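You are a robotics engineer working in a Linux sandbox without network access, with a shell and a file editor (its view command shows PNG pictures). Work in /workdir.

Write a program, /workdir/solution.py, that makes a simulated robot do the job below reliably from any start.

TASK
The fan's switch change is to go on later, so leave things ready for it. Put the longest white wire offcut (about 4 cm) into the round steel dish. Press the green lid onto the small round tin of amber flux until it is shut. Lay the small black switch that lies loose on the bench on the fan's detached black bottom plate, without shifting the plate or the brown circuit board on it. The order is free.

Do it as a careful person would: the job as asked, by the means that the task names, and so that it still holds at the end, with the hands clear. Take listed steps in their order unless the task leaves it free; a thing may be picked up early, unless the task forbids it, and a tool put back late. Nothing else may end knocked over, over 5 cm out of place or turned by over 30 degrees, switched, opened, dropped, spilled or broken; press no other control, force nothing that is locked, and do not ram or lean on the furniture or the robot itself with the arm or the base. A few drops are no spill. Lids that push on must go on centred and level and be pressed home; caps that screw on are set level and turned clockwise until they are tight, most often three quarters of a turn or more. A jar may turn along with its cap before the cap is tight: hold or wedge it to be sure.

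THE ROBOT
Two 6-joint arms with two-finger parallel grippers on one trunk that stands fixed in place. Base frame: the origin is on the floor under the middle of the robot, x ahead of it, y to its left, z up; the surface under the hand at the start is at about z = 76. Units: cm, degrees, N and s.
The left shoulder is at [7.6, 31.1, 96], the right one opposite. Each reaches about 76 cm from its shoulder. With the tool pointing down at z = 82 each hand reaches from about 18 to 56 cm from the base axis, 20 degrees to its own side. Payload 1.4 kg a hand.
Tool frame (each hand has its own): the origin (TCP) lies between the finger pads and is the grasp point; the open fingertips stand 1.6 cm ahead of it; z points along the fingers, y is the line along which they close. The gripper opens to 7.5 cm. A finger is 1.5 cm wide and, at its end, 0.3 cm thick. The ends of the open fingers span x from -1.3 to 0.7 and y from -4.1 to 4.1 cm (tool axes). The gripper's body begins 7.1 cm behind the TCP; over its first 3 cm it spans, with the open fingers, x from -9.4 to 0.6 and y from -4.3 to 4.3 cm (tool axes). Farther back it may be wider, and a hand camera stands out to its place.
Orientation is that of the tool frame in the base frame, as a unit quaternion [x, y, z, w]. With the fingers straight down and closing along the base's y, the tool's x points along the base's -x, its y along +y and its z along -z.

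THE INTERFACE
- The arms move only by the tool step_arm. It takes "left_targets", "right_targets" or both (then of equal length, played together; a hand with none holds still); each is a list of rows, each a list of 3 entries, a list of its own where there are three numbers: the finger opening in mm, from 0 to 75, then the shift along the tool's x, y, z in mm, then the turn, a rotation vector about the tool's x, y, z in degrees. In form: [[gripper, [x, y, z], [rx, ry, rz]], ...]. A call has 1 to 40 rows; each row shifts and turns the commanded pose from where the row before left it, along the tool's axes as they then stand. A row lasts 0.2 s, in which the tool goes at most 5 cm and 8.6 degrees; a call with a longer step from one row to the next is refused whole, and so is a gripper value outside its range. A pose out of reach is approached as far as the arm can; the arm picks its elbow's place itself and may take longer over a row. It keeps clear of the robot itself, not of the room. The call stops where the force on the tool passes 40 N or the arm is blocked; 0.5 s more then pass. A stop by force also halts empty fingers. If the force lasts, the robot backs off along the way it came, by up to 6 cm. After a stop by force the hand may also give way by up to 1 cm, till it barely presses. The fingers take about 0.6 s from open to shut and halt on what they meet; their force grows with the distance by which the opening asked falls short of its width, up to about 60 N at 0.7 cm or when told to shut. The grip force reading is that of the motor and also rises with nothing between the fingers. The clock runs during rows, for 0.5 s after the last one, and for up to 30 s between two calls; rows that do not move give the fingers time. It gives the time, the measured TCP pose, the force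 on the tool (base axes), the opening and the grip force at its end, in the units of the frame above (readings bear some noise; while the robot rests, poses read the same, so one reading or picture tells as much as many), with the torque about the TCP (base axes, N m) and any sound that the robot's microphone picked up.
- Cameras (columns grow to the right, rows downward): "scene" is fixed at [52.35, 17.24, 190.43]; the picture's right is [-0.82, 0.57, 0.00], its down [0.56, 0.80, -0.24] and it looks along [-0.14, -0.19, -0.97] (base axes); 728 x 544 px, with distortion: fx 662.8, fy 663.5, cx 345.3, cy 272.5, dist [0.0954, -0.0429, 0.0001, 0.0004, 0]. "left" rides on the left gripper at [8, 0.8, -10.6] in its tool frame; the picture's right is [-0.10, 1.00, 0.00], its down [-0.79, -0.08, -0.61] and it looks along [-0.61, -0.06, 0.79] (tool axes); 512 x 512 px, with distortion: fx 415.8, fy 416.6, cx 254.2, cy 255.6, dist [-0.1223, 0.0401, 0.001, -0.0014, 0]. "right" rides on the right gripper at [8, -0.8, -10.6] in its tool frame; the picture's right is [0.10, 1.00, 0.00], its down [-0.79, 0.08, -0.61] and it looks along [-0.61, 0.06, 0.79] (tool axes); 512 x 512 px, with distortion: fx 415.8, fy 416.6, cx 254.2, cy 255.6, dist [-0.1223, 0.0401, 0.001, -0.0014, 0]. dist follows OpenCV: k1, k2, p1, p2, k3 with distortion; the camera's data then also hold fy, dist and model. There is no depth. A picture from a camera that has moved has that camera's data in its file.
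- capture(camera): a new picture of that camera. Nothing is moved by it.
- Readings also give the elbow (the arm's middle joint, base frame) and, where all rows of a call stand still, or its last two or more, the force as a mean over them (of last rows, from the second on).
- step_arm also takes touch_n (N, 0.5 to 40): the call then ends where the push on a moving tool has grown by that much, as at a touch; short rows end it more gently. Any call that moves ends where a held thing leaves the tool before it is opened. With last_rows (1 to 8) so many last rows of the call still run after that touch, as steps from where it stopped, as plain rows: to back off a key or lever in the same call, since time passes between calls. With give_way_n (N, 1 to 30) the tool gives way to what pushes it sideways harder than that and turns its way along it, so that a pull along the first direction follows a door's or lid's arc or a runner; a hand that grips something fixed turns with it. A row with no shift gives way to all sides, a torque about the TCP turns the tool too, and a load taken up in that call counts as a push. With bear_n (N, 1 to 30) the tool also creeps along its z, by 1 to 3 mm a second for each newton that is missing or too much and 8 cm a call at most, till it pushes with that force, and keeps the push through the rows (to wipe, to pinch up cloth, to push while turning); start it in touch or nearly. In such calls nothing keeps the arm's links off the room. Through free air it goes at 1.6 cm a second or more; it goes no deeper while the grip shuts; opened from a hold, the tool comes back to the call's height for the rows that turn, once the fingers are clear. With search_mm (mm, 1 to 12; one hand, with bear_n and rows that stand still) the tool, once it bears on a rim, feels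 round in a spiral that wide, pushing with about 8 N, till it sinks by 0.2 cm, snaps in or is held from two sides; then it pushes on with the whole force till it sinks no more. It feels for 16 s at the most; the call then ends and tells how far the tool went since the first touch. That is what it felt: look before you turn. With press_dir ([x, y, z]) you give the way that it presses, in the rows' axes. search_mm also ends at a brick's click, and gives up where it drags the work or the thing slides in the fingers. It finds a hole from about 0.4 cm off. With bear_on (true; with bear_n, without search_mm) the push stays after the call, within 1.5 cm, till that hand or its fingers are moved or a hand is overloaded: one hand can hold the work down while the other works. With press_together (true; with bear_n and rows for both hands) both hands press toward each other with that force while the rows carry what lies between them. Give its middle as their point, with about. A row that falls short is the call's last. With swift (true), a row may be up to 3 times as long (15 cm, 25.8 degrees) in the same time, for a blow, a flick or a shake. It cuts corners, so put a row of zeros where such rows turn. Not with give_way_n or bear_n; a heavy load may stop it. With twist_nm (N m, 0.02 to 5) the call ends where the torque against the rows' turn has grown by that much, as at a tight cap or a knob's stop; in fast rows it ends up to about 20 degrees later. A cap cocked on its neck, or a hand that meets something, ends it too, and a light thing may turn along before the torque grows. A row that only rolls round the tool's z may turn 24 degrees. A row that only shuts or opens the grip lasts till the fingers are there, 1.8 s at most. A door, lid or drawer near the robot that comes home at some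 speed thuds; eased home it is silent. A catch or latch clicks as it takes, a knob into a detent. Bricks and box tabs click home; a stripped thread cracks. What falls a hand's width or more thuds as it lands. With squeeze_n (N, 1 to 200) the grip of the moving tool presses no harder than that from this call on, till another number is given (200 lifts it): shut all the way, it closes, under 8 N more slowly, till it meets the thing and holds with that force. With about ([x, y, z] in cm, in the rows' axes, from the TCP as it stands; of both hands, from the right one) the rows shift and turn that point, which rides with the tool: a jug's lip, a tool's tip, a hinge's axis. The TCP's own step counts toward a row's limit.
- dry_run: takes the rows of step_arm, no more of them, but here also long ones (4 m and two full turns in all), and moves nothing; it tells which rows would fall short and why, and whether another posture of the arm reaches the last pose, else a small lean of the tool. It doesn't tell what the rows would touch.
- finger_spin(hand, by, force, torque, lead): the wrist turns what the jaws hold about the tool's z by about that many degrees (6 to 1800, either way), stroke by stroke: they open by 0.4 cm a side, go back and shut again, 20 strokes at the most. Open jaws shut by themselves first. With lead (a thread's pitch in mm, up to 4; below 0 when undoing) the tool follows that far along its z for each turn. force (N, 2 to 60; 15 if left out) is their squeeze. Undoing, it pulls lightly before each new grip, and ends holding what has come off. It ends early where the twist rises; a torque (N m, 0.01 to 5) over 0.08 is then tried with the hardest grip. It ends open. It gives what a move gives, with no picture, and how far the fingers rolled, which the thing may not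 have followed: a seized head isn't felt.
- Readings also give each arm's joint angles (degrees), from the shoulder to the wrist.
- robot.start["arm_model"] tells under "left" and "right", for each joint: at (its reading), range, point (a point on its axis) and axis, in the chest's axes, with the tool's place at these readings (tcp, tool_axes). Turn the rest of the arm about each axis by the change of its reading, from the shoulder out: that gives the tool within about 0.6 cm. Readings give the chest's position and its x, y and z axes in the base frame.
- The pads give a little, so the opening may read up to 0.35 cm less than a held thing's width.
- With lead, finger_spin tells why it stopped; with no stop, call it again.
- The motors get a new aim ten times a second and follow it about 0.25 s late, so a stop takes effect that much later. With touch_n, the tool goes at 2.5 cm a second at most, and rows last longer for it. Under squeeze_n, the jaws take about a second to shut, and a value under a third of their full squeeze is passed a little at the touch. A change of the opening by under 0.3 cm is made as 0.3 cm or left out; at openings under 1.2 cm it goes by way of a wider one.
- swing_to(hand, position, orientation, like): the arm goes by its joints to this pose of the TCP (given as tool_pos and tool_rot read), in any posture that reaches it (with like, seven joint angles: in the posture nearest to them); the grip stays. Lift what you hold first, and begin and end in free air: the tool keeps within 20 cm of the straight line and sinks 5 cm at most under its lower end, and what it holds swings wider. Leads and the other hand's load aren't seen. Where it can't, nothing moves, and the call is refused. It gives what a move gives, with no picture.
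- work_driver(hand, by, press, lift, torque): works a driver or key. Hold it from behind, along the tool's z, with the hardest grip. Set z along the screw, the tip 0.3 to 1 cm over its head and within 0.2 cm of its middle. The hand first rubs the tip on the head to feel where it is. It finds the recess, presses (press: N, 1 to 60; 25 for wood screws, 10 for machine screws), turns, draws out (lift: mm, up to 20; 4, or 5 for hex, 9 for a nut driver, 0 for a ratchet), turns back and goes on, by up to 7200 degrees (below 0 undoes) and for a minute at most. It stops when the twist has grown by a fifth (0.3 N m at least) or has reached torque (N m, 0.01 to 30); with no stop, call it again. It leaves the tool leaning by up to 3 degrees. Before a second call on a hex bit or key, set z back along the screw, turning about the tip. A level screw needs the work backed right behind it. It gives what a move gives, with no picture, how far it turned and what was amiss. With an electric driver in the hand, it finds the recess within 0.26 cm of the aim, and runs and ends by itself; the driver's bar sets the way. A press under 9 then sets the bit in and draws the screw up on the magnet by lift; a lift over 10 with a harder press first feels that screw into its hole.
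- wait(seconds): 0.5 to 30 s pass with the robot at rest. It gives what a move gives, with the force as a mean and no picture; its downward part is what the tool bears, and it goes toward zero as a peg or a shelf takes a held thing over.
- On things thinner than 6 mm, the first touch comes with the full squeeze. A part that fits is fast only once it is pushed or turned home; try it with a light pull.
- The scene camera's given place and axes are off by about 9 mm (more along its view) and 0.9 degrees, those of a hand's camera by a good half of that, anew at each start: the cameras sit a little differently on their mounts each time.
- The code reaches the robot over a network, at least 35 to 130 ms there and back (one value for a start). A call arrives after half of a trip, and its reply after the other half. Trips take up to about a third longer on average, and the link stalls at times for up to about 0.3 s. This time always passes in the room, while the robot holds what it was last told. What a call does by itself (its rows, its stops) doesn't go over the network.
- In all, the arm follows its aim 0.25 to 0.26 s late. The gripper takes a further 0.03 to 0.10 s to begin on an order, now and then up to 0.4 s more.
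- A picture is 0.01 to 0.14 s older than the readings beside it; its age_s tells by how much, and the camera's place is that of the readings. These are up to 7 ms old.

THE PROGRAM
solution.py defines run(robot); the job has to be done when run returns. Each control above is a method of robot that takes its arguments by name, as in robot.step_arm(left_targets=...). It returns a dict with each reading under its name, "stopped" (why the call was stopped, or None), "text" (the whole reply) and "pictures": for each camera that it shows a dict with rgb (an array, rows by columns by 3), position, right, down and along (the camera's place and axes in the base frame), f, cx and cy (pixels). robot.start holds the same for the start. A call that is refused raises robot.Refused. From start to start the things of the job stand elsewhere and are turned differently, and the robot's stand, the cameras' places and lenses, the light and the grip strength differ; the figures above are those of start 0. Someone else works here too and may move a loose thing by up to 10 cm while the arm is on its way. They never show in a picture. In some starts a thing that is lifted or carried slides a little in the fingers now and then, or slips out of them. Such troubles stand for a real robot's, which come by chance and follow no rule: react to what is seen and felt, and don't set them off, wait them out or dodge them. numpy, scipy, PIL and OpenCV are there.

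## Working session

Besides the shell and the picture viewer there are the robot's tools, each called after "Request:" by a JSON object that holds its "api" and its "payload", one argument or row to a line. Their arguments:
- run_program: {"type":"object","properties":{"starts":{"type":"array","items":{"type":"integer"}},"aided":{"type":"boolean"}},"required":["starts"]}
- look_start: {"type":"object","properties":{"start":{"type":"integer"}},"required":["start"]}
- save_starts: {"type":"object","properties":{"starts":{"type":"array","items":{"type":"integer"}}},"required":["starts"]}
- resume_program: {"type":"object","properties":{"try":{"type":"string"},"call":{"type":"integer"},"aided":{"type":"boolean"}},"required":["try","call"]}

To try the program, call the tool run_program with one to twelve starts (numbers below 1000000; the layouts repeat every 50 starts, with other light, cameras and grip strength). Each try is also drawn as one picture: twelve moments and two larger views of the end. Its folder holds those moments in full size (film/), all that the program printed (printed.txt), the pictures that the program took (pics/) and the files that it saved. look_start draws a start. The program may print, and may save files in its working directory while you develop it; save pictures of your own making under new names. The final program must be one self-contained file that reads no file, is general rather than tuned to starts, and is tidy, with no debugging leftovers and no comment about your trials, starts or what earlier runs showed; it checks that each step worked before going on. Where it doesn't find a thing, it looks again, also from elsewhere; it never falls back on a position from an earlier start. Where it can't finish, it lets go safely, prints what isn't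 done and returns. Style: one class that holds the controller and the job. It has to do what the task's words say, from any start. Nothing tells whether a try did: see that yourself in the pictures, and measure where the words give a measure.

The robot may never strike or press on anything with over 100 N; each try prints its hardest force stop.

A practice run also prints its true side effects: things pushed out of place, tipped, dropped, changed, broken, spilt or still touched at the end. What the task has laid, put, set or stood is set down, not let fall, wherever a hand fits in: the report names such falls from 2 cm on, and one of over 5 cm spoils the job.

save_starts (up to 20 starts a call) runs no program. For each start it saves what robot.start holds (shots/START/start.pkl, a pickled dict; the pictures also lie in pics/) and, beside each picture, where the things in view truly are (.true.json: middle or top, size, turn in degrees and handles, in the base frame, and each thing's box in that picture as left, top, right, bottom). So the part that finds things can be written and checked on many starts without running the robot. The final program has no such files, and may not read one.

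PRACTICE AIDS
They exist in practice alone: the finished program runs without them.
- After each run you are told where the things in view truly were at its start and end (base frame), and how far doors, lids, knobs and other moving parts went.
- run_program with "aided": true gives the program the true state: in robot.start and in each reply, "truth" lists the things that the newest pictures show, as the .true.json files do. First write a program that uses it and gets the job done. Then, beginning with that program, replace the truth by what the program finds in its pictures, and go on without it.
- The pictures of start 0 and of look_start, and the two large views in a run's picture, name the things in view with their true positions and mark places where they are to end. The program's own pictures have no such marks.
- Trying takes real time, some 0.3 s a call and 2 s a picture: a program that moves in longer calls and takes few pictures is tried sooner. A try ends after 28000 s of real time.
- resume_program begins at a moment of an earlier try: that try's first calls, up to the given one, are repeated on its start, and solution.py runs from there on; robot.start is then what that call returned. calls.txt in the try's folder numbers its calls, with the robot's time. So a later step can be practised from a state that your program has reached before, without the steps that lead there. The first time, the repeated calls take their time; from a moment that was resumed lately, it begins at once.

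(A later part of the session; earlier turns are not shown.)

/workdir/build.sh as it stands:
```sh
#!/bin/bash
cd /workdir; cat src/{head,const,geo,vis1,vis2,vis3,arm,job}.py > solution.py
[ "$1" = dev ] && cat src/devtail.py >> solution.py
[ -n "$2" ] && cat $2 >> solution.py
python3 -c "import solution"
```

```bash
cd /workdir && sed -n 820,1260p solution.py
```

```text
                    self.things[name] = seen
                    self.park(hand)
                    return
            self.park(hand)
        raise Setback(f"the {name} wasn't found")

    def sight(self, name, view, half):
        """Spot a thing in a hand's view, within `half` of its last place."""
        near = self.things[name]
        seen = KINDS[name].spot(view, near, half)
        if seen is None or gap(seen.position, near.position) > half:
            if not near.tracked:
                self.misses[name].append(near.position)
            raise Setback(f"the {name} isn't where it was")
        seen.tracked = True
        self.things[name] = seen
        return seen

    def visit(self, hand, name):
        """Look at a thing from above, and shift all that the scene camera found into line with this hand.

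        A stray may lie among clutter, so the look for it is narrowed by the shift that the last visit needed.
        """
        place = self.things[name].position
        roll, pitch = combinations((0, -30, 30), (0, 10, 20, 30))
        axes = tool_axes(self.bearing(hand, place) + roll, pitch)
        back = 4.0 if self.looks_in_vain(name, place) else 1.0
        try:
            axes = self.choose(hand, name, place + 9.0 * UP, axes, pitch / 20 + np.abs(roll) / 30)
            self.travel(hand, place + (8.0 + back) * slant(axes) - back * along(yaw_of(axes)), axes)
        except Setback:
            self.misses[name].append(place)
            raise
        narrow = self.things[name].certain and hand in self.offsets
        shift = self.offsets[hand] if narrow else np.zeros(3)
        seen = self.sight(name, moved_view(self.look(hand), -shift), 3.0 if narrow else 7.0)
        self.offsets[hand] = shift + (seen.position - place) * [1, 1, 0]
        for thing in self.things.values():
            thing.position = thing.position + (shift if thing is seen else self.offsets[hand])

    def goal(self, name):
        """The point of a thing on which the job lays another."""
        thing = self.things[name]
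        if name == "plate":
            return placed(CLEAR_PATCH, np.r_[thing.position, thing.yaw])
        return thing.position + (DISH_FLOOR if name == "dish" else RIM_HEIGHT) * UP

    # Choosing hands and grips

    def shoulder(self, hand):
        return self.chest + self.models[hand]["point"][0]

    def bearing(self, hand, place):
        return heading(place - self.shoulder(hand))

    def nearer_hand(self, place):
        return min(SIDES, key=lambda hand: gap(self.shoulder(hand), place))

    def carrier(self, holder):
        self.need(holder)
        return self.nearer_hand(self.goal(holder))

    def overlap(self, points, targets):
        """How far any of these points (rows of them) come into the robot, other things or a hollow target's wall."""
        x, y, z = np.moveaxis(points, -1, 0)
        depths = [np.zeros_like(z), np.minimum(ROBOT_FRONT - x, ROBOT_TOP - z)]
        if "plate" in self.things:
            depths += [np.minimum(self.things["plate"].position[1] - offset - y, BENCH_Z + height - z)
                       for offset, height in CLUTTER]
        for name, thing in self.things.items():
            body, distance = KINDS[name], gap(points, thing.position)
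            if name not in targets or body.hollow:
                inside = np.minimum(body.radius - distance, distance - body.hollow if name in targets else np.inf)
                depths.append(np.minimum(inside + 1.2, BENCH_Z + body.height + 0.8 - z))
        return np.max(depths, axis=(0, -1))

    def strain(self, hand, tip, axes):
        return arm_strain(self.models[hand], tip - self.chest, axes)

    def effort(self, hand, name, tip, axes):
        """For rows of tool axes: how hard it is to come down to a thing with the fingertips at `tip`."""
        strain = np.maximum(self.strain(hand, tip, axes), self.strain(hand, tip + 5.0 * UP, axes))
        targets = ("lid", "tin") if name == "lid" and self.covered else (name,)
        opening = KINDS["lid" if name == "tin" else name].opening
        return strain + 6.0 * self.overlap(hand_points(tip, axes, opening), targets)

    def choose(self, hand, name, tip, axes, cost):
        cost = cost + self.effort(hand, name, tip, axes)
        if cost.min() > MOST_EFFORT:
            raise OutOfReach(f"the {hand} hand has no safe way to the {name}")
        return axes[cost.argmin()]

    def wire_grips(self, hand, wire):
        """Fingers across the wire; it turns into line as they shut."""
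        flip, skew, pitch, lean = combinations((0, 180), (0, -12, 12, -25, 25), (-15, -8, 0, 8, 15, 22, 30), (0, -8, 8))
        cost = (skew / 15) ** 2 + ((pitch - 5) / 20) ** 2 + (lean / 6) ** 2
        return tool_axes(wire.yaw + flip + skew, pitch, lean), cost

    def switch_grips(self, hand, switch):
        """Fingers on the switch's flange, pitched so that it won't come down on the plate button first."""
        flip, skew, pitch, lean = combinations((0, 180), (0, -10, 10), (-15, -8, 0, 8, 15, 22, 30), (0, -8, 8))
        pitch_change = pitch_of(self.drop_axes(self.carrier("plate"), "plate")) - pitch
        dip = SWITCH_DIP + np.where(flip, pitch_change, -pitch_change)
        cost = (np.maximum(dip - 20, 0) / 6) ** 2 + (np.minimum(dip, 0) / 12) ** 2
        cost += (skew / 8) ** 2 + ((pitch - 12) / 20) ** 2 + (lean / 6) ** 2
        return tool_axes(switch.yaw + flip + skew, pitch, lean), cost

    def lid_grips(self, hand, lid):
        roll, pitch = combinations(np.arange(-105, 106, 15), np.arange(0, 31, 5))
        return tool_axes(self.bearing(hand, lid.position) + roll, pitch), (roll / 70) ** 2 + (pitch / 17) ** 2

    def seating_grips(self, hand, lid):
        """Grips on the lid that the arm can repeat over the tin, so that the lid arrives there level."""
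        axes, cost = self.lid_grips(hand, lid)
        rim = self.goal("tin")
        at_tin = self.effort(hand, "tin", rim, self.swing(hand, lid.position, rim) @ axes)
        return axes, cost + at_tin + self.effort(hand, "lid", lid.position, axes) / 2

    def swing(self, hand, start, end):
        """The turn of the whole arm about its shoulder from one place to another."""
        return turn(np.radians(self.bearing(hand, end) - self.bearing(hand, start)) * UP)

    def drop_axes(self, hand, holder):
        place = self.goal(holder)
        bearing = self.bearing(hand, place)
        roll, pitch = combinations((0, -20, 20), np.arange(0, 41, 4))
        cost = (roll / 20) ** 2 + ((pitch - 10) / 25) ** 2
        return self.choose(hand, holder, place + 1.5 * along(bearing), tool_axes(bearing + roll, pitch), cost)

    def clear_spot(self):
        """A clear place on the bench between the two arms."""
        x, y = combinations(np.arange(29.0, 42.0), np.arange(-12.0, 13.0))
        places = np.column_stack([x, y, np.full(len(x), BENCH_Z)])
        crowding = sum(np.maximum(KINDS[name].radius + 7.0 - gap(places, thing.position), 0.0)
                       for name, thing in self.things.items())
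        return places[np.argmin(np.hypot(x - 34.0, y) + 5.0 * crowding)]

    # Picking and placing

    def fetch(self, hand, name, grips, relay_grips=None):
        """Take a thing in this hand. If it can't get at it, the other hand first lays it between the two."""
        self.need(name)
        try:
            self.pick(hand, name, grips)
        except OutOfReach:
            self.park(hand)
            self.relay(next(side for side in SIDES if side != hand), name, relay_grips or grips)
            self.pick(hand, name, grips)

    def relay(self, hand, name, grips):
        self.pick(hand, name, grips)
        place, axes = self.clear_spot(), turn(-self.load.tilt) @ self.load.home[1]
        self.set_down(hand, place, turn(np.radians(self.bearing(hand, place) - yaw_of(axes)) * UP) @ axes)
        self.things[name] = sighting(place)
        self.park(hand)

    def pick(self, hand, name, grips):
        """Come down on a thing, looking again on the way, and lift it.

        The touch of the bench tells by how much the hand is lower than it reads (`sink`), which corrects the last look.
        """
        self.visit(hand, name)
        body, thing = KINDS[name], self.things[name]
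        level, (axes, cost) = turn(thing.tilt), grips(hand, thing)
        axes = level.T @ self.choose(hand, name, thing.position, level @ axes, cost)
        self.opening[hand] = body.opening
        planned, tilts, sink, rises = thing.position, [], 0.0, (6.0, 2.1, 0.0)
        for _ in range(3):
            for rise in rises:
                self.go(hand, thing.position + (sink + body.height + 0.9) * UP + rise * slant(axes), level @ axes)
                view = self.look(hand)
                thing = self.sight(name, moved_view(view, -sink * UP), 2.5)
                if gap(thing.position, planned) > 3.0:
                    raise Setback(f"the {name} isn't where the grip was planned for")
                tilts.append(thing.tilt)
                level = turn(np.mean(tilts, axis=0))
            touched = self.lower(hand, thing.position + sink * UP, 0.0 if name == "lid" and self.covered else 1.5)
            tip, now = self.pose(hand)
            sink = hand_points(tip, now, body.opening)[:, 2].min() - BENCH_Z if touched else 0.0
            thing = self.sight(name, moved_view(view, -sink * UP), 2.5)
            if gap(thing.position, tip) < 0.55:
                break
            self.nudge(hand, 4.0 * UP)
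            rises = (3.6, 0.0)
        else:
            raise Setback(f"the fingers didn't come down round the {name}")
        if touched:
            self.nudge(hand, 0.6 * UP)
        tip, now = self.pose(hand)
        self.grip(hand, body.width + 1.0)
        self.grip(hand, 0.0, SQUEEZE)
        self.load = SimpleNamespace(hand=hand, name=name, home=(tip, self.aim[hand][1]), tilt=np.mean(tilts, axis=0),
                                    foot=(thing.position + sink * UP - tip) @ now)
        del self.things[name]
        self.go(hand, tip + 3.0 * UP, self.aim[hand][1], pace=1.0)
        if not self.holding():
            raise Setback(f"the {name} didn't stay in the fingers")

    def holding(self):
        width = KINDS[self.load.name].width
        return max(0.15, width - 0.6) < self.width(self.load.hand) < width + 0.7

    def bring(self, hand, holder, axes, ahead, height):
        """Carry the load to where the hand can see its goal."""
        place = self.goal(holder) * [1, 1, 0] + (BENCH_Z + height) * UP
        self.carry(hand, place + ahead * along(yaw_of(axes)), axes)

    def set_down(self, hand, place, axes):
        """Lower the load till it or the fingertips rest on what is there, and let go."""
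        self.carry(hand, place + 3.2 * UP, axes)
        self.settle(hand, place + 1.6 * UP, 0.4)
        if not self.lower(hand, place, 1.5, steer=False):
            raise Setback(f"nothing was felt under the {self.load.name}")
        self.release(hand)

    def release(self, hand):
        self.nudge(hand, 0.5 * UP)
        self.grip(hand, min(7.5, self.width(hand) + 1.4), 200.0)
        self.load = None
        self.nudge(hand, 4.0 * UP)

    # The lid

    def seat_lid(self, hand):
        """Set the lid on the tin, level and centred by seeing both in one picture, and let go."""
        swing = self.swing(hand, self.load.home[0], self.goal("tin"))
        self.things["tin"].tilt = swing @ self.load.tilt
        self.bring(hand, "tin", swing @ self.load.home[1], 2.0, RIM_HEIGHT + 5.0)
        tin = self.sight("tin", self.look_past_lid(hand)[0], 5.0)
        rim, upright = self.goal("tin"), turn(tin.tilt) @ UP
        for _ in range(3):
            for height in (3.6, 2.6, 1.8):
                self.settle(hand, rim + height * UP - self.pose(hand)[1] @ self.load.foot, 0.12)
                lid, rim = self.lid_over_rim(hand, rim)
                target = self.pose(hand)[0] + rim - lid[:3] + ((lid[:3] - rim) @ upright) * (upright - UP)
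                askew = np.cross(normal_of(lid), upright)
                if height > 2.0 and np.linalg.norm(askew) > np.radians(4.0):
                    self.go(hand, self.aim[hand][0], turn(askew) @ self.aim[hand][1])
            self.lower(hand, target, 1.2)
            tip = self.pose(hand)[0]
            if gap(tip, target) < 0.25 or tip[2] < target[2] - 0.4:
                break
            self.nudge(hand, 6.0 * UP)
        else:
            raise Setback("the lid didn't come down centred")
        self.things["lid"] = sighting(rim, foot=rim[2] - 0.4)
        self.release(hand)

    def look_past_lid(self, hand):
        """A view in which the held lid is masked, and the lid's pose."""
        view, (tip, axes) = self.look(hand), self.pose(hand)
        guess = np.r_[tip + axes @ self.load.foot, self.things["tin"].tilt[:2]]
        lid, found = fit_lid(view, guess, (0.5, 0.5, 0.3, 0.08, 0.08))
        if found < 0.5:
            raise Setback("the lid has slipped in the fingers")
        self.load.foot = (lid[:3] - tip) @ axes
        hide(view, lid_outline(view, lid)[0], 7)
        return view, lid

    def lid_over_rim(self, hand, rim):
        """The pose of the held lid, and the middle of the tin's rim as it shows beside the lid."""
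        view, lid = self.look_past_lid(hand)
        x, found = fit_rim(view, np.r_[rim, self.things["tin"].tilt[:2]], (0.4, 0.4, 0.04, 0.002, 0.002), (8, 4, 2))
        if found < 0.12 and lid[2] - rim[2] > 2.2:
            raise Setback("the tin isn't under the lid")
        return lid, x[:3] if found > 0.18 else rim

    def press_lid(self, hand):
        """Press on the lid's middle with shut fingertips till it snaps home.

        A lid that lies off centre tips down where it overhangs, so it is also pushed toward its high side.
        """
        lid, axes = self.sight("lid", self.look(hand), 2.5), self.aim[hand][1]
        top = lid.position + KINDS["lid"].height * UP - axes @ [0.3, 0.0, 0.0]
        uphill = np.cross(UP, lid.tilt - self.things["tin"].tilt)
        tipped = np.linalg.norm(uphill) > np.radians(5.0)
        self.nudge(hand, 2.0 * UP)
        self.grip(hand, 0.0, 2 * SQUEEZE)
        self.go(hand, top + 1.2 * UP, axes)
        self.lower(hand, top, 1.5)
        centred = self.pose(hand)[0] + (0.6 * unit(uphill) if tipped else 0.0)
        try:
            for depth in [0.0] * (4 if tipped else 0) + [0.35] * 34:
                if self.snapped or np.linalg.norm(self.force(hand)) > PRESS_FORCE:
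                    break
                self.nudge(hand, 0.6 * (centred - self.pose(hand)[0]) * [1, 1, 0] - depth * UP)
        finally:
            self.go(hand, self.pose(hand)[0], axes, pace=1.0)
            self.nudge(hand, 3.5 * UP)

    # The arms

    def pose(self, hand):
        axes = Rotation.from_quat(self.reading[hand + "_tool_rot"]).as_matrix()
        return self.reading[hand + "_tool_pos"] + axes @ TIP, axes

    def width(self, hand):
        return self.reading[hand + "_gripper_width"]

    def force(self, hand):
        return self.reading[hand + "_wrist_force"]

    def command(self, hand, poses, **options):
        """Move the commanded pose through these poses, one a row."""
        rows, (tip, axes), before = [], self.aim[hand], self.pose(hand)
        lead, twist = tip - before[0], axes @ before[1].T
        for next_tip, next_axes in poses:
            shift = (next_tip - next_axes @ TIP - tip + axes @ TIP) @ axes
            rows.append([10.0 * self.opening[hand], (10 * shift).tolist(),
                         np.degrees(turn_between(axes, next_axes) @ axes).tolist()])
            tip, axes = next_tip, next_axes
        reply = self.robot.step_arm(**{hand + "_targets": rows}, **options)
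        self.reading.update(reply)
        self.parked.discard(hand)
        self.snapped |= "snap" in str(reply.get("heard"))
        after = self.pose(hand)
        if reply["stopped"] or gap(after[0], tip) > 7.0:
            self.aim[hand] = after
            raise Setback(reply["stopped"] or f"the {hand} arm didn't follow")
        if "as far as the arm can" in reply["text"]:
            self.aim[hand] = after[0] + lead, twist @ after[1]
            raise Setback(f"the {hand} arm fell short")
        self.aim[hand] = tip, axes

    def go(self, hand, tip, axes, pace=2.0, heights=None):
        """An eased move in a straight line, or at the `heights` asked for along it.

        The wrist rolls the way that keeps it off its limit.
        """
        start, start_axes = self.aim[hand]
        bearings = np.array([self.bearing(hand, start), self.bearing(hand, tip)])
        yaws = bearings + wrap([yaw_of(start_axes), yaw_of(axes)] - bearings)
        roll = np.radians(yaws[1] - yaws[0]) * UP
        bend = turn_between(start_axes, turn(-roll) @ axes)
        angle = np.degrees(np.linalg.norm(roll) + np.linalg.norm(bend))
        count = int(np.ceil(max(np.linalg.norm(tip - start) / pace, angle / 5.5, 1)))
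        shares = np.arange(1, count + 1) / count
        shares -= 0.4 * np.sin(2 * np.pi * shares) / (2 * np.pi)
        points = start + np.outer(shares, tip - start)
        if heights:
            points[:, 2] = heights(points)
        poses = [(point, turn(share * roll) @ turn(share * bend) @ start_axes) for point, share in zip(points, shares)]
        for first in range(0, count, 40):
            self.command(hand, poses[first:first + 40])

    def nudge(self, hand, shift):
        self.go(hand, self.aim[hand][0] + shift, self.aim[hand][1], pace=1.0)

    def settle(self, hand, tip, tolerance):
        """Come down to a point by the readings, making up for the arm's sag and friction."""
        for _ in range(5):
            error = tip - self.pose(hand)[0]
            if np.linalg.norm(error[:2]) < tolerance and error[2] > -0.25 - tolerance:
                break
            self.nudge(hand, np.r_[0.9 * error[:2], min(0.0, 0.7 * error[2])])

    def lower(self, hand, tip, beyond, steer=True):
        """Creep down over a point, at most `beyond` past it; tells whether something stopped the hand."""
        heights, forces = [], []
        for _ in range(36):
            now = self.pose(hand)[0]
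            if now[2] < tip[2] - beyond + 0.1:
                break
            if now[2] > self.aim[hand][0][2]:
                heights.append(now[2])
                forces.append(self.force(hand)[2])
            steps = 3 if now[2] < tip[2] + 1.6 else 5
            stalled = len(heights) > steps and heights[-1 - steps] - heights[-1] < 0.07 * steps
            if stalled or (forces and forces[-1] - min(forces) > 7.0):
                if steps > 3:
                    raise Setback("the hand met something on its way down")
                return True
            self.nudge(hand, np.r_[steer * np.clip(0.5 * (tip - now)[:2], -0.2, 0.2), -0.25])
        return False

    def grip(self, hand, opening, squeeze=None):
        self.opening[hand] = opening
        self.command(hand, [self.aim[hand]] * (2 if opening else 4), **({"squeeze_n": squeeze} if squeeze else {}))

    def travel(self, hand, tip, axes):
        """Take an empty hand somewhere, well over all that stands on the bench."""
        if self.aim[hand][0][2] < TRAVEL_Z:
            self.rise(hand)
        self.opening[hand] = 7.5
        self.go(hand, np.r_[tip[:2], max(tip[2], TRAVEL_Z)], axes, pace=3.0)
        if tip[2] < TRAVEL_Z:
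            self.go(hand, tip, axes)

    def rise(self, hand):
        """Straight up, or slanting where the arm wouldn't reach."""
        tip, axes = self.aim[hand]
        tops = [np.r_[tip[:2], TRAVEL_Z] + out * along(self.bearing(hand, tip)) for out in (0.0, -4.0, -8.0, 4.0)]
        self.go(hand, min(tops, key=lambda top: np.isinf(self.strain(hand, top, axes[None])[0])), axes, pace=3.0)

    def carry(self, hand, tip, axes):
        """Take the load somewhere: low over the bare bench, and rising in time for what stands on it."""
        start, start_axes = self.aim[hand]
        girth = KINDS[self.load.name].radius + 2.0

        def heights(points):
            slopes = [end[2] - gap(points, end) for end in (start, tip)]
            for name, thing in self.things.items():
                clearance = np.maximum(gap(points, thing.position) - KINDS[name].radius - girth, 0.0)
                slopes.append(BENCH_Z + KINDS[name].height + 2.2 - clearance)
            return np.maximum(np.max(slopes, axis=0), np.clip(self.load.home[0][2], BENCH_Z, BENCH_Z + 1.0) + 3.0)

        if heights(start) > start[2] + 0.5:
            self.go(hand, np.r_[start[:2], heights(start)], start_axes)
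        self.go(hand, tip, axes, heights=heights)
        if self.aim[hand][0][2] > tip[2] + 0.1:
            self.go(hand, tip, axes)
        if not self.holding():
            raise Setback(f"the {self.load.name} slipped out of the fingers")

    def park(self, hand):
        """Up and out to the side, clear of the scene camera's view and of the other arm."""
        if hand not in self.parked:
            self.travel(hand, PARK * [1, SIDES[hand], 1], tool_axes(20.0 * SIDES[hand]))
            if np.linalg.norm(self.aim[hand][0] - self.pose(hand)[0]) > 1.5:
                self.aim[hand] = self.pose(hand)
            self.parked.add(hand)

    # The hand cameras

    def calibrate(self, hand, picture):
        """A hand camera's true place and axes in the tool frame."""
        view, (tip, axes) = make_view(picture), self.pose(hand)
        view.place, view.axes = (view.place - tip) @ axes + TIP, axes.T @ view.axes
        return fit_camera_mount(view, self.width(hand))[0]

    def look(self, hand):
        view, (tip, axes) = make_view(self.robot.capture(camera=hand)["pictures"][hand]), self.pose(hand)
        view.place, view.axes = tip + axes @ (self.mounts[hand].place - TIP), axes @ self.mounts[hand].axes
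        hide_gripper(view, tip - axes @ TIP, axes, self.width(hand))
        return view


def run(robot):
    Job(robot).run()
```

```bash
cd /workdir && ./build.sh dev && wc -l solution.py
```

```text
1322 solution.py
```

Request:
{"api": "run_program", "payload": {
  "starts": [55,56,57,58,59,60,80,82]
}}

```text
start 55: the program ran to its end; ended at 189 s after 182 calls; force stops 0; side effects: none; picture: runs/021_start55/film.png
truly, at the start (base frame, cm): white wire offcut middle [49.7, 21.5, 76.2], turned 131.0 degrees; screw dish middle [60.0, 27.0, 78.1], turned -90.0 degrees; flux tin lid middle [35.1, -14.2, 76.4], turned 58.0 degrees; flux tin middle [32.1, 24.2, 76.9], turned -53.0 degrees; new power switch middle [48.0, -18.7, 76.7], turned 152.0 degrees; fan bottom plate middle [65.4, -6.4, 78.7], turned -68.0 degrees; torch slider middle [28.1, -30.5, 79.2], slid to 0.0 (shut 0.0, open 0.7); torch charging plug middle [33.8, -30.1, 79.7], turned -90.0 degrees; yellow torch middle [29.9, -30.5, 77.5], turned -90.0 degrees; new power switch button middle [46.6, -18.0, 76.4], slid to -0.0 (shut 0.0, open 0.3); soldering iron switch middle [29.9, -38.5, 80.0], turned to -12.0 degrees (shut -12.0, open 12.0); power strip switch middle [39.1, -38.5, 80.0], turned to 12.0 degrees (shut -12.0, open 12.0); red meter lead middle [55.3, 45.4, 76.3]; worn power switch button middle [63.1, -17.8, 80.7], slid to -0.0 (shut 0.0, open 0.3); soldering iron plug middle [30.3, -45.8, 81.0], turned -90.0 degrees; worn power switch middle [63.9, -16.4, 80.5], turned -118.0 degrees
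truly, at the end (base frame, cm): white wire offcut middle [59.2, 27.4, 77.6], turned 175.0 degrees; screw dish middle [60.0, 27.0, 78.1], turned -90.0 degrees; flux tin lid middle [32.1, 24.2, 77.6], turned 104.0 degrees; flux tin middle [32.1, 24.2, 76.9], turned -53.0 degrees; new power switch middle [60.5, -3.3, 80.7], turned -154.0 degrees; fan bottom plate middle [65.4, -6.4, 78.7], turned -68.0 degrees; soldering iron plug middle [30.3, -45.8, 81.0], turned -90.0 degrees; soldering iron switch middle [29.9, -38.5, 80.0], turned to -12.0 degrees (shut -12.0, open 12.0); power strip plug middle [39.3, -45.8, 81.0], turned -90.0 degrees; power strip switch middle [39.1, -38.5, 80.0], turned to 12.0 degrees (shut -12.0, open 12.0); torch slider middle [28.1, -30.5, 79.2], slid to 0.0 (shut 0.0, open 0.7); torch charging plug middle [33.8, -30.1, 79.7], turned -90.0 degrees; yellow torch middle [29.9, -30.5, 77.5], turned -90.0 degrees; power strip cord middle [49.5, -38.5, 79.0]; soldering iron cord middle [41.4, -49.6, 66.2]; red meter lead middle [55.3, 45.4, 76.3]
truly, parts that move: torch slider slides from 0 (shut) to 7 (open) mm: 0 at the start, 0 to 0 on the way, 0 at the end; new power switch button slides from 0 (shut) to 3 (open) mm: -0 at the start, -0 to -0 on the way, -0 at the end; soldering iron switch turns from -12 (shut) to 12 (open) degrees: -12 at the start, -12 to -12 on the way, -12 at the end; power strip switch turns from -12 (shut) to 12 (open) degrees: 12 at the start, 12 to 12 on the way, 12 at the end; worn power switch button slides from 0 (shut) to 3 (open) mm: -0 at the start, -0 to -0 on the way, -0 at the end; fan speed slider slides from 0 (shut) to 5 (open) mm: 0 at the start, 0 to 0 on the way, 0 at the end; night lamp slider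 slides from 0 (shut) to 5 (open) mm: 0 at the start, 0 to 0 on the way, 0 at the end
Done.
[] t 189.2 calls 183 real 176

start 56: the program ran to its end; ended at 210 s after 182 calls; force stops 0; side effects: none; picture: runs/021_start56/film.png
truly, at the start (base frame, cm): white wire offcut middle [44.6, 23.9, 76.2], turned -127.0 degrees; screw dish middle [55.0, 27.0, 78.1], turned -90.0 degrees; flux tin lid middle [23.9, -6.9, 76.4], turned -44.0 degrees; flux tin middle [35.5, 9.3, 76.9], turned 51.0 degrees; new power switch middle [36.6, -6.7, 76.7], turned 120.0 degrees; fan bottom plate middle [60.4, -6.4, 78.7], turned -68.0 degrees; new power switch button middle [35.8, -5.3, 76.4], slid to -0.0 (shut 0.0, open 0.3); torch charging plug middle [28.8, -30.1, 79.7], turned -90.0 degrees; yellow torch middle [24.9, -30.5, 77.5], turned -90.0 degrees; red meter lead middle [50.3, 45.4, 76.3]; power strip switch middle [34.0, -38.5, 80.0], turned to 12.0 degrees (shut -12.0, open 12.0); worn power switch button middle [58.1, -17.8, 80.7], slid to -0.0 (shut 0.0, open 0.3); worn power switch middle [58.9, -16.4, 80.5], turned -118.0 degrees; red battery connector middle [61.1, -7.2, 80.7], turned -68.0 degrees; black meter lead middle [52.5, 63.3, 76.3]; red battery wire middle [62.3, -6.0, 81.5]
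truly, at the end (base frame, cm): white wire offcut middle [53.7, 26.9, 77.6], turned 175.0 degrees; screw dish middle [55.0, 27.0, 78.1], turned -90.0 degrees; flux tin lid middle [35.5, 9.3, 77.6], turned -14.0 degrees; new power switch middle [55.3, -3.4, 80.7], turned 30.0 degrees; fan bottom plate middle [60.4, -6.4, 78.7], turned -68.0 degrees; soldering iron plug middle [25.3, -45.8, 81.0], turned -90.0 degrees; power strip plug middle [34.3, -45.8, 81.0], turned -90.0 degrees; soldering iron switch middle [24.9, -38.5, 80.0], turned to -12.0 degrees (shut -12.0, open 12.0); power strip switch middle [34.0, -38.5, 80.0], turned to 12.0 degrees (shut -12.0, open 12.0); torch charging plug middle [28.8, -30.1, 79.7], turned -90.0 degrees; torch slider middle [23.1, -30.5, 79.2], slid to 0.0 (shut 0.0, open 0.7); yellow torch middle [24.9, -30.5, 77.5], turned -90.0 degrees; power strip cord middle [44.5, -38.5, 79.0]; red meter lead middle [50.3, 45.4, 76.3]; soldering iron cord middle [36.4, -49.6, 66.2]; charger lead middle [51.5, -31.1, 77.8]
truly, parts that move: new power switch button slides from 0 (shut) to 3 (open) mm: -0 at the start, -0 to -0 on the way, -0 at the end; power strip switch turns from -12 (shut) to 12 (open) degrees: 12 at the start, 12 to 12 on the way, 12 at the end; worn power switch button slides from 0 (shut) to 3 (open) mm: -0 at the start, -0 to -0 on the way, -0 at the end; voltmeter dial turns from 0 (shut) to 90 (open) degrees: 0 at the start, 0 to 0 on the way, 0 at the end; soldering iron switch turns from -12 (shut) to 12 (open) degrees: -12 at the start, -12 to -12 on the way, -12 at the end; torch slider slides from 0 (shut) to 7 (open) mm: 0 at the start, 0 to 0 on the way, 0 at the end; night lamp slider slides from 0 (shut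) to 5 (open) mm: 0 at the start, 0 to 0 on the way, 0 at the end
Done.
["10:the wire isn't where it was"] t 210.4 calls 183 real 195

start 57: the program ran to its end; ended at 362 s after 315 calls; force stops 0; side effects: none; picture: runs/021_start57/film.png
truly, at the start (base frame, cm): white wire offcut middle [35.5, 17.1, 76.2], turned -73.0 degrees; screw dish middle [55.0, 22.0, 78.1], turned -90.0 degrees; flux tin lid middle [25.5, -12.8, 76.4], turned 66.0 degrees; flux tin middle [22.8, 9.6, 76.9], turned -167.0 degrees; new power switch middle [43.4, -24.7, 76.7], turned -101.0 degrees; fan bottom plate middle [60.4, -11.4, 78.7], turned -68.0 degrees; torch charging plug middle [28.8, -35.1, 79.7], turned -90.0 degrees; new power switch button middle [43.1, -26.3, 76.4], slid to -0.0 (shut 0.0, open 0.3); torch slider middle [23.1, -35.5, 79.2], slid to 0.0 (shut 0.0, open 0.7); yellow torch middle [24.9, -35.5, 77.5], turned -90.0 degrees; teal cross screwdriver middle [64.3, 16.2, 77.4], turned 38.0 degrees; red meter lead middle [50.3, 40.4, 76.3]; soldering iron switch middle [24.9, -43.5, 80.0], turned to -12.0 degrees (shut -12.0, open 12.0); worn power switch middle [58.9, -21.4, 80.5], turned -118.0 degrees; red battery connector middle [61.1, -12.2, 80.7], turned -68.0 degrees; black battery wire middle [61.1, -8.8, 79.6]
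truly, at the end (base frame, cm): white wire offcut middle [54.3, 22.5, 77.6], turned -9.0 degrees; screw dish middle [55.0, 22.0, 78.1], turned -90.0 degrees; flux tin lid middle [22.8, 9.6, 77.6], turned 78.0 degrees; flux tin middle [22.8, 9.6, 76.9], turned -168.0 degrees; new power switch middle [55.9, -7.9, 80.7], turned -154.0 degrees; fan bottom plate middle [60.4, -11.4, 78.7], turned -68.0 degrees; soldering iron plug middle [25.3, -50.8, 81.0], turned -90.0 degrees; soldering iron switch middle [24.9, -43.5, 80.0], turned to -12.0 degrees (shut -12.0, open 12.0); power strip plug middle [34.3, -50.8, 81.0], turned -90.0 degrees; power strip switch middle [34.1, -43.5, 80.0], turned to 12.0 degrees (shut -12.0, open 12.0); torch charging plug middle [28.8, -35.1, 79.7], turned -90.0 degrees; torch slider middle [23.1, -35.5, 79.2], slid to 0.0 (shut 0.0, open 0.7); yellow torch middle [24.9, -35.5, 77.5], turned -90.0 degrees; power strip cord middle [44.5, -43.5, 79.0]; red meter lead middle [50.3, 40.4, 76.3]; charger lead middle [51.5, -36.1, 77.8]
truly, parts that move: new power switch button slides from 0 (shut) to 3 (open) mm: -0 at the start, -0 to -0 on the way, -0 at the end; torch slider slides from 0 (shut) to 7 (open) mm: 0 at the start, 0 to 0 on the way, 0 at the end; soldering iron switch turns from -12 (shut) to 12 (open) degrees: -12 at the start, -12 to -12 on the way, -12 at the end; voltmeter dial turns from 0 (shut) to 90 (open) degrees: 0 at the start, 0 to 0 on the way, 0 at the end; power strip switch turns from -12 (shut) to 12 (open) degrees: 12 at the start, 12 to 12 on the way, 12 at the end; worn power switch button slides from 0 (shut) to 3 (open) mm: -0 at the start, -0 to -0 on the way, -0 at the end; fan speed slider slides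 from 0 (shut) to 5 (open) mm: 0 at the start, 0 to 0 on the way, 0 at the end; night lamp slider slides from 0 (shut) to 5 (open) mm: 0 at the start, 0 to 0 on the way, 0 at the end
Done.
["113:the lid didn't stay in the fingers", '155:the left arm fell short', '219:the left arm fell short'] t 361.5 calls 316 real 299

start 58: the program ran to its end; ended at 213 s after 202 calls; force stops 0; side effects: none; picture: runs/021_start58/film.png
truly, at the start (base frame, cm): white wire offcut middle [37.9, 16.5, 76.2], turned 38.0 degrees; screw dish middle [55.0, 22.0, 78.1], turned -90.0 degrees; flux tin lid middle [38.1, -20.7, 76.4], turned -6.0 degrees; flux tin middle [31.3, 6.7, 76.9], turned -155.0 degrees; new power switch middle [35.5, -12.5, 76.7], turned 169.0 degrees; fan bottom plate middle [60.4, -11.4, 78.7], turned -68.0 degrees; new power switch button middle [33.9, -12.1, 76.4], slid to -0.0 (shut 0.0, open 0.3); torch charging plug middle [28.8, -35.1, 79.7], turned -90.0 degrees; torch slider middle [23.1, -35.5, 79.2], slid to 0.0 (shut 0.0, open 0.7); yellow torch middle [24.9, -35.5, 77.5], turned -90.0 degrees; worn power switch button middle [58.1, -22.8, 80.7], slid to -0.0 (shut 0.0, open 0.3); worn power switch middle [58.9, -21.4, 80.5], turned -118.0 degrees; power strip switch middle [34.0, -43.5, 80.0], turned to 12.0 degrees (shut -12.0, open 12.0); soldering iron switch middle [24.9, -43.5, 80.0], turned to -12.0 degrees (shut -12.0, open 12.0); red battery connector middle [61.1, -12.2, 80.7], turned -68.0 degrees; red battery wire middle [62.3, -11.0, 81.5]
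truly, at the end (base frame, cm): white wire offcut middle [54.4, 22.5, 77.6], turned -9.0 degrees; screw dish middle [55.0, 22.0, 78.1], turned -90.0 degrees; flux tin lid middle [31.3, 6.7, 77.6], turned 34.0 degrees; flux tin middle [31.3, 6.7, 76.9], turned -155.0 degrees; new power switch middle [55.3, -8.8, 80.7], turned -156.0 degrees; fan bottom plate middle [60.4, -11.4, 78.7], turned -68.0 degrees; soldering iron plug middle [25.3, -50.8, 81.0], turned -90.0 degrees; soldering iron switch middle [24.9, -43.5, 80.0], turned to -12.0 degrees (shut -12.0, open 12.0); power strip plug middle [34.3, -50.8, 81.0], turned -90.0 degrees; power strip switch middle [34.0, -43.5, 80.0], turned to 12.0 degrees (shut -12.0, open 12.0); torch charging plug middle [28.8, -35.1, 79.7], turned -90.0 degrees; torch slider middle [23.1, -35.5, 79.2], slid to 0.0 (shut 0.0, open 0.7); yellow torch middle [24.9, -35.5, 77.5], turned -90.0 degrees; power strip cord middle [44.5, -43.5, 79.0]; red meter lead middle [50.3, 40.4, 76.3]; soldering iron cord middle [36.4, -54.6, 66.2]
truly, parts that move: new power switch button slides from 0 (shut) to 3 (open) mm: -0 at the start, -0 to -0 on the way, -0 at the end; torch slider slides from 0 (shut) to 7 (open) mm: 0 at the start, 0 to 0 on the way, 0 at the end; worn power switch button slides from 0 (shut) to 3 (open) mm: -0 at the start, -0 to -0 on the way, -0 at the end; power strip switch turns from -12 (shut) to 12 (open) degrees: 12 at the start, 12 to 12 on the way, 12 at the end; soldering iron switch turns from -12 (shut) to 12 (open) degrees: -12 at the start, -12 to -12 on the way, -12 at the end; night lamp slider slides from 0 (shut) to 5 (open) mm: 0 at the start, 0 to 0 on the way, 0 at the end; voltmeter dial turns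 from 0 (shut) to 90 (open) degrees: 0 at the start, 0 to 0 on the way, 0 at the end
Done.
[] t 212.8 calls 203 real 202

start 59: the program ran to its end; ended at 199 s after 178 calls; force stops 0; side effects: none; picture: runs/021_start59/film.png
truly, at the start (base frame, cm): white wire offcut middle [45.9, 12.1, 76.2], turned -80.0 degrees; screw dish middle [55.0, 17.0, 78.1], turned -90.0 degrees; flux tin lid middle [30.7, -11.7, 76.4], turned -54.0 degrees; flux tin middle [30.2, 3.7, 76.9], turned 115.0 degrees; new power switch middle [44.6, -29.5, 76.7], turned 32.0 degrees; fan bottom plate middle [60.4, -16.4, 78.7], turned -68.0 degrees; new power switch button middle [45.9, -28.7, 76.4], slid to -0.0 (shut 0.0, open 0.3); red meter lead middle [50.3, 35.4, 76.3]; yellow torch middle [24.9, -40.5, 77.5], turned -90.0 degrees; black meter lead middle [52.5, 53.3, 76.3]; worn power switch button middle [58.1, -27.8, 80.7], slid to -0.0 (shut 0.0, open 0.3); worn power switch middle [58.9, -26.4, 80.5], turned -118.0 degrees; red battery connector middle [61.1, -17.2, 80.7], turned -68.0 degrees; red battery wire middle [62.3, -16.0, 81.5]; black battery wire middle [61.1, -13.9, 79.6]; voltmeter dial middle [58.6, 45.0, 79.3], turned to 0.0 degrees (shut 0.0, open 90.0)
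truly, at the end (base frame, cm): white wire offcut middle [54.5, 17.5, 77.6], turned -17.0 degrees; screw dish middle [55.0, 17.0, 78.1], turned -90.0 degrees; flux tin lid middle [30.2, 3.7, 77.6], turned -43.0 degrees; new power switch middle [55.1, -13.4, 80.7], turned 19.0 degrees; fan bottom plate middle [60.4, -16.4, 78.7], turned -68.0 degrees; soldering iron switch middle [24.9, -48.5, 80.0], turned to -12.0 degrees (shut -12.0, open 12.0); soldering iron plug middle [25.3, -55.8, 81.0], turned -90.0 degrees; torch charging plug middle [28.8, -40.1, 79.7], turned -90.0 degrees; power strip switch middle [34.0, -48.5, 80.0], turned to 12.0 degrees (shut -12.0, open 12.0); torch slider middle [23.1, -40.5, 79.2], slid to 0.0 (shut 0.0, open 0.7); power strip plug middle [34.3, -55.8, 81.0], turned -90.0 degrees; yellow torch middle [24.9, -40.5, 77.5], turned -90.0 degrees; power strip cord middle [44.5, -48.5, 79.0]; charger lead middle [51.5, -41.1, 77.8]; red meter lead middle [50.3, 35.4, 76.3]; soldering iron cord middle [36.4, -59.6, 66.2]
truly, parts that move: new power switch button slides from 0 (shut) to 3 (open) mm: -0 at the start, -0 to -0 on the way, -0 at the end; worn power switch button slides from 0 (shut) to 3 (open) mm: -0 at the start, -0 to -0 on the way, -0 at the end; voltmeter dial turns from 0 (shut) to 90 (open) degrees: 0 at the start, 0 to 0 on the way, 0 at the end; torch slider slides from 0 (shut) to 7 (open) mm: 0 at the start, 0 to 0 on the way, 0 at the end; night lamp slider slides from 0 (shut) to 5 (open) mm: 0 at the start, 0 to 0 on the way, 0 at the end; fan speed slider slides from 0 (shut) to 5 (open) mm: 0 at the start, 0 to 0 on the way, 0 at the end; power strip switch turns from -12 (shut) to 12 (open) degrees: 12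 at the start, 12 to 12 on the way, 12 at the end; soldering iron switch turns from -12 (shut) to 12 (open) degrees: -12 at the start, -12 to -12 on the way, -12 at the end
Done.
["12:the wire isn't where the grip was planned for"] t 199.2 calls 179 real 187

start 60: the program ran to its end; ended at 201 s after 185 calls; force stops 0; side effects: none; picture: runs/021_start60/film.png
truly, at the start (base frame, cm): white wire offcut middle [38.8, 19.1, 76.2], turned 11.0 degrees; screw dish middle [55.0, 27.0, 78.1], turned -90.0 degrees; flux tin lid middle [27.5, 1.6, 76.4], turned -122.0 degrees; flux tin middle [32.0, 18.8, 76.9], turned -90.0 degrees; new power switch middle [36.7, -6.3, 76.7], turned -109.0 degrees; fan bottom plate middle [60.4, -6.4, 78.7], turned -68.0 degrees; new power switch button middle [36.2, -7.8, 76.4], slid to -0.0 (shut 0.0, open 0.3); torch charging plug middle [28.8, -30.1, 79.7], turned -90.0 degrees; torch slider middle [23.1, -30.5, 79.2], slid to 0.0 (shut 0.0, open 0.7); yellow torch middle [24.9, -30.5, 77.5], turned -90.0 degrees; red meter lead middle [50.3, 45.4, 76.3]; teal cross screwdriver middle [64.3, 21.2, 77.4], turned 38.0 degrees; red battery connector middle [61.1, -7.2, 80.7], turned -68.0 degrees; worn power switch button middle [58.1, -17.8, 80.7], slid to -0.0 (shut 0.0, open 0.3); worn power switch middle [58.9, -16.4, 80.5], turned -118.0 degrees; black battery wire middle [61.1, -3.9, 79.6]
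truly, at the end (base frame, cm): white wire offcut middle [54.1, 27.5, 77.6], turned -2.0 degrees; screw dish middle [55.0, 27.0, 78.1], turned -90.0 degrees; flux tin lid middle [32.0, 18.8, 77.6], turned -91.0 degrees; flux tin middle [32.0, 18.8, 76.9], turned -91.0 degrees; new power switch middle [54.6, -4.0, 80.7], turned 32.0 degrees; fan bottom plate middle [60.4, -6.4, 78.7], turned -68.0 degrees; soldering iron plug middle [25.3, -45.8, 81.0], turned -90.0 degrees; power strip plug middle [34.3, -45.8, 81.0], turned -90.0 degrees; soldering iron switch middle [24.9, -38.5, 80.0], turned to -12.0 degrees (shut -12.0, open 12.0); power strip switch middle [34.0, -38.5, 80.0], turned to 12.0 degrees (shut -12.0, open 12.0); torch slider middle [23.1, -30.5, 79.2], slid to 0.0 (shut 0.0, open 0.7); torch charging plug middle [28.8, -30.1, 79.7], turned -90.0 degrees; yellow torch middle [24.9, -30.5, 77.5], turned -90.0 degrees; power strip cord middle [44.5, -38.5, 79.0]; red meter lead middle [50.3, 45.4, 76.3]; soldering iron cord middle [36.4, -49.6, 66.2]
truly, parts that move: new power switch button slides from 0 (shut) to 3 (open) mm: -0 at the start, -0 to -0 on the way, -0 at the end; torch slider slides from 0 (shut) to 7 (open) mm: 0 at the start, 0 to 0 on the way, 0 at the end; worn power switch button slides from 0 (shut) to 3 (open) mm: -0 at the start, -0 to -0 on the way, -0 at the end; soldering iron switch turns from -12 (shut) to 12 (open) degrees: -12 at the start, -12 to -12 on the way, -12 at the end; power strip switch turns from -12 (shut) to 12 (open) degrees: 12 at the start, 12 to 12 on the way, 12 at the end; night lamp slider slides from 0 (shut) to 5 (open) mm: 0 at the start, 0 to 0 on the way, 0 at the end
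Done.
["60:the switch isn't where it was"] t 200.6 calls 186 real 193

start 80: the program ran to its end; ended at 181 s after 169 calls; force stops 0; side effects: none; picture: runs/021_start80/film.png
truly, at the start (base frame, cm): white wire offcut middle [45.3, 8.3, 76.2], turned 139.0 degrees; screw dish middle [55.0, 22.0, 78.1], turned -90.0 degrees; flux tin lid middle [26.6, -15.0, 76.4], turned -104.0 degrees; flux tin middle [35.6, 19.3, 76.9], turned 32.0 degrees; new power switch middle [32.8, -1.7, 76.7], turned 83.0 degrees; fan bottom plate middle [60.4, -11.4, 78.7], turned -68.0 degrees; new power switch button middle [33.0, -0.1, 76.4], slid to -0.0 (shut 0.0, open 0.3); torch charging plug middle [28.8, -35.1, 79.7], turned -90.0 degrees; torch slider middle [23.1, -35.5, 79.2], slid to 0.0 (shut 0.0, open 0.7); yellow torch middle [24.9, -35.5, 77.5], turned -90.0 degrees; teal cross screwdriver middle [64.3, 16.2, 77.4], turned 38.0 degrees; red meter lead middle [50.3, 40.4, 76.3]; soldering iron switch middle [24.9, -43.5, 80.0], turned to -12.0 degrees (shut -12.0, open 12.0); worn power switch button middle [58.1, -22.8, 80.7], slid to -0.0 (shut 0.0, open 0.3); power strip switch middle [34.0, -43.5, 80.0], turned to 12.0 degrees (shut -12.0, open 12.0); worn power switch middle [58.9, -21.4, 80.5], turned -118.0 degrees
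truly, at the end (base frame, cm): white wire offcut middle [54.2, 21.9, 77.6], turned 170.0 degrees; screw dish middle [55.0, 22.0, 78.1], turned -90.0 degrees; flux tin lid middle [35.6, 19.3, 77.6], turned -54.0 degrees; flux tin middle [35.6, 19.3, 76.9], turned 32.0 degrees; new power switch middle [54.9, -8.7, 80.7], turned 25.0 degrees; fan bottom plate middle [60.4, -11.4, 78.7], turned -68.0 degrees; soldering iron plug middle [25.3, -50.8, 81.0], turned -90.0 degrees; soldering iron switch middle [24.9, -43.5, 80.0], turned to -12.0 degrees (shut -12.0, open 12.0); power strip plug middle [34.3, -50.8, 81.0], turned -90.0 degrees; power strip switch middle [34.0, -43.5, 80.0], turned to 12.0 degrees (shut -12.0, open 12.0); torch charging plug middle [28.8, -35.1, 79.7], turned -90.0 degrees; torch slider middle [23.1, -35.5, 79.2], slid to 0.0 (shut 0.0, open 0.7); yellow torch middle [24.9, -35.5, 77.5], turned -90.0 degrees; power strip cord middle [44.5, -43.5, 79.0]; red meter lead middle [50.3, 40.4, 76.3]; charger lead middle [51.5, -36.1, 77.8]
truly, parts that move: new power switch button slides from 0 (shut) to 3 (open) mm: -0 at the start, -0 to -0 on the way, -0 at the end; torch slider slides from 0 (shut) to 7 (open) mm: 0 at the start, 0 to 0 on the way, 0 at the end; soldering iron switch turns from -12 (shut) to 12 (open) degrees: -12 at the start, -12 to -12 on the way, -12 at the end; worn power switch button slides from 0 (shut) to 3 (open) mm: -0 at the start, -0 to -0 on the way, -0 at the end; power strip switch turns from -12 (shut) to 12 (open) degrees: 12 at the start, 12 to 12 on the way, 12 at the end; voltmeter dial turns from 0 (shut) to 90 (open) degrees: 0 at the start, 0 to 0 on the way, 0 at the end; night lamp slider slides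 from 0 (shut) to 5 (open) mm: 0 at the start, 0 to 0 on the way, 0 at the end
Done.
[] t 181.1 calls 170 real 166

start 82: the program ran to its end; ended at 216 s after 182 calls; force stops 0; side effects: none; picture: runs/021_start82/film.png
truly, at the start (base frame, cm): white wire offcut middle [42.8, 27.8, 76.2], turned -103.0 degrees; screw dish middle [55.0, 27.0, 78.1], turned -90.0 degrees; flux tin lid middle [28.7, -3.7, 76.4], turned -73.0 degrees; flux tin middle [34.1, 7.8, 76.9], turned 39.0 degrees; new power switch middle [37.2, -2.0, 76.7], turned -81.0 degrees; fan bottom plate middle [60.4, -6.4, 78.7], turned -68.0 degrees; new power switch button middle [37.5, -3.6, 76.4], slid to -0.0 (shut 0.0, open 0.3); yellow torch middle [24.9, -30.5, 77.5], turned -90.0 degrees; red meter lead middle [50.3, 45.4, 76.3]; worn power switch button middle [58.1, -17.8, 80.7], slid to -0.0 (shut 0.0, open 0.3); worn power switch middle [58.9, -16.4, 80.5], turned -118.0 degrees; red battery connector middle [61.1, -7.2, 80.7], turned -68.0 degrees; black battery wire middle [61.1, -3.9, 79.6]; red battery wire middle [62.3, -6.0, 81.5]; power strip switch middle [34.0, -38.5, 80.0], turned to 12.0 degrees (shut -12.0, open 12.0); black meter lead middle [52.5, 63.3, 76.3]
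truly, at the end (base frame, cm): white wire offcut middle [54.0, 26.7, 77.6], turned 171.0 degrees; screw dish middle [55.0, 27.0, 78.1], turned -90.0 degrees; flux tin lid middle [34.0, 7.8, 77.6], turned -47.0 degrees; flux tin middle [34.0, 7.8, 76.9], turned 41.0 degrees; new power switch middle [56.3, -3.2, 80.7], turned -154.0 degrees; fan bottom plate middle [60.4, -6.4, 78.7], turned -68.0 degrees; soldering iron plug middle [25.3, -45.8, 81.0], turned -90.0 degrees; power strip plug middle [34.3, -45.8, 81.0], turned -90.0 degrees; soldering iron switch middle [24.9, -38.5, 80.0], turned to -12.0 degrees (shut -12.0, open 12.0); power strip switch middle [34.0, -38.5, 80.0], turned to 12.0 degrees (shut -12.0, open 12.0); torch charging plug middle [28.8, -30.1, 79.7], turned -90.0 degrees; torch slider middle [23.1, -30.5, 79.2], slid to 0.0 (shut 0.0, open 0.7); yellow torch middle [24.9, -30.5, 77.5], turned -90.0 degrees; power strip cord middle [44.5, -38.5, 79.0]; red meter lead middle [50.3, 45.4, 76.3]; soldering iron cord middle [36.4, -49.6, 66.2]
truly, parts that move: new power switch button slides from 0 (shut) to 3 (open) mm: -0 at the start, -0 to -0 on the way, -0 at the end; worn power switch button slides from 0 (shut) to 3 (open) mm: -0 at the start, -0 to -0 on the way, -0 at the end; power strip switch turns from -12 (shut) to 12 (open) degrees: 12 at the start, 12 to 12 on the way, 12 at the end; voltmeter dial turns from 0 (shut) to 90 (open) degrees: 0 at the start, 0 to 0 on the way, 0 at the end; soldering iron switch turns from -12 (shut) to 12 (open) degrees: -12 at the start, -12 to -12 on the way, -12 at the end; torch slider slides from 0 (shut) to 7 (open) mm: 0 at the start, 0 to 0 on the way, 0 at the end; night lamp slider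 slides from 0 (shut) to 5 (open) mm: 0 at the start, 0 to 0 on the way, 0 at the end
Done.
["104:the lid isn't where it was"] t 215.6 calls 183 real 198
```

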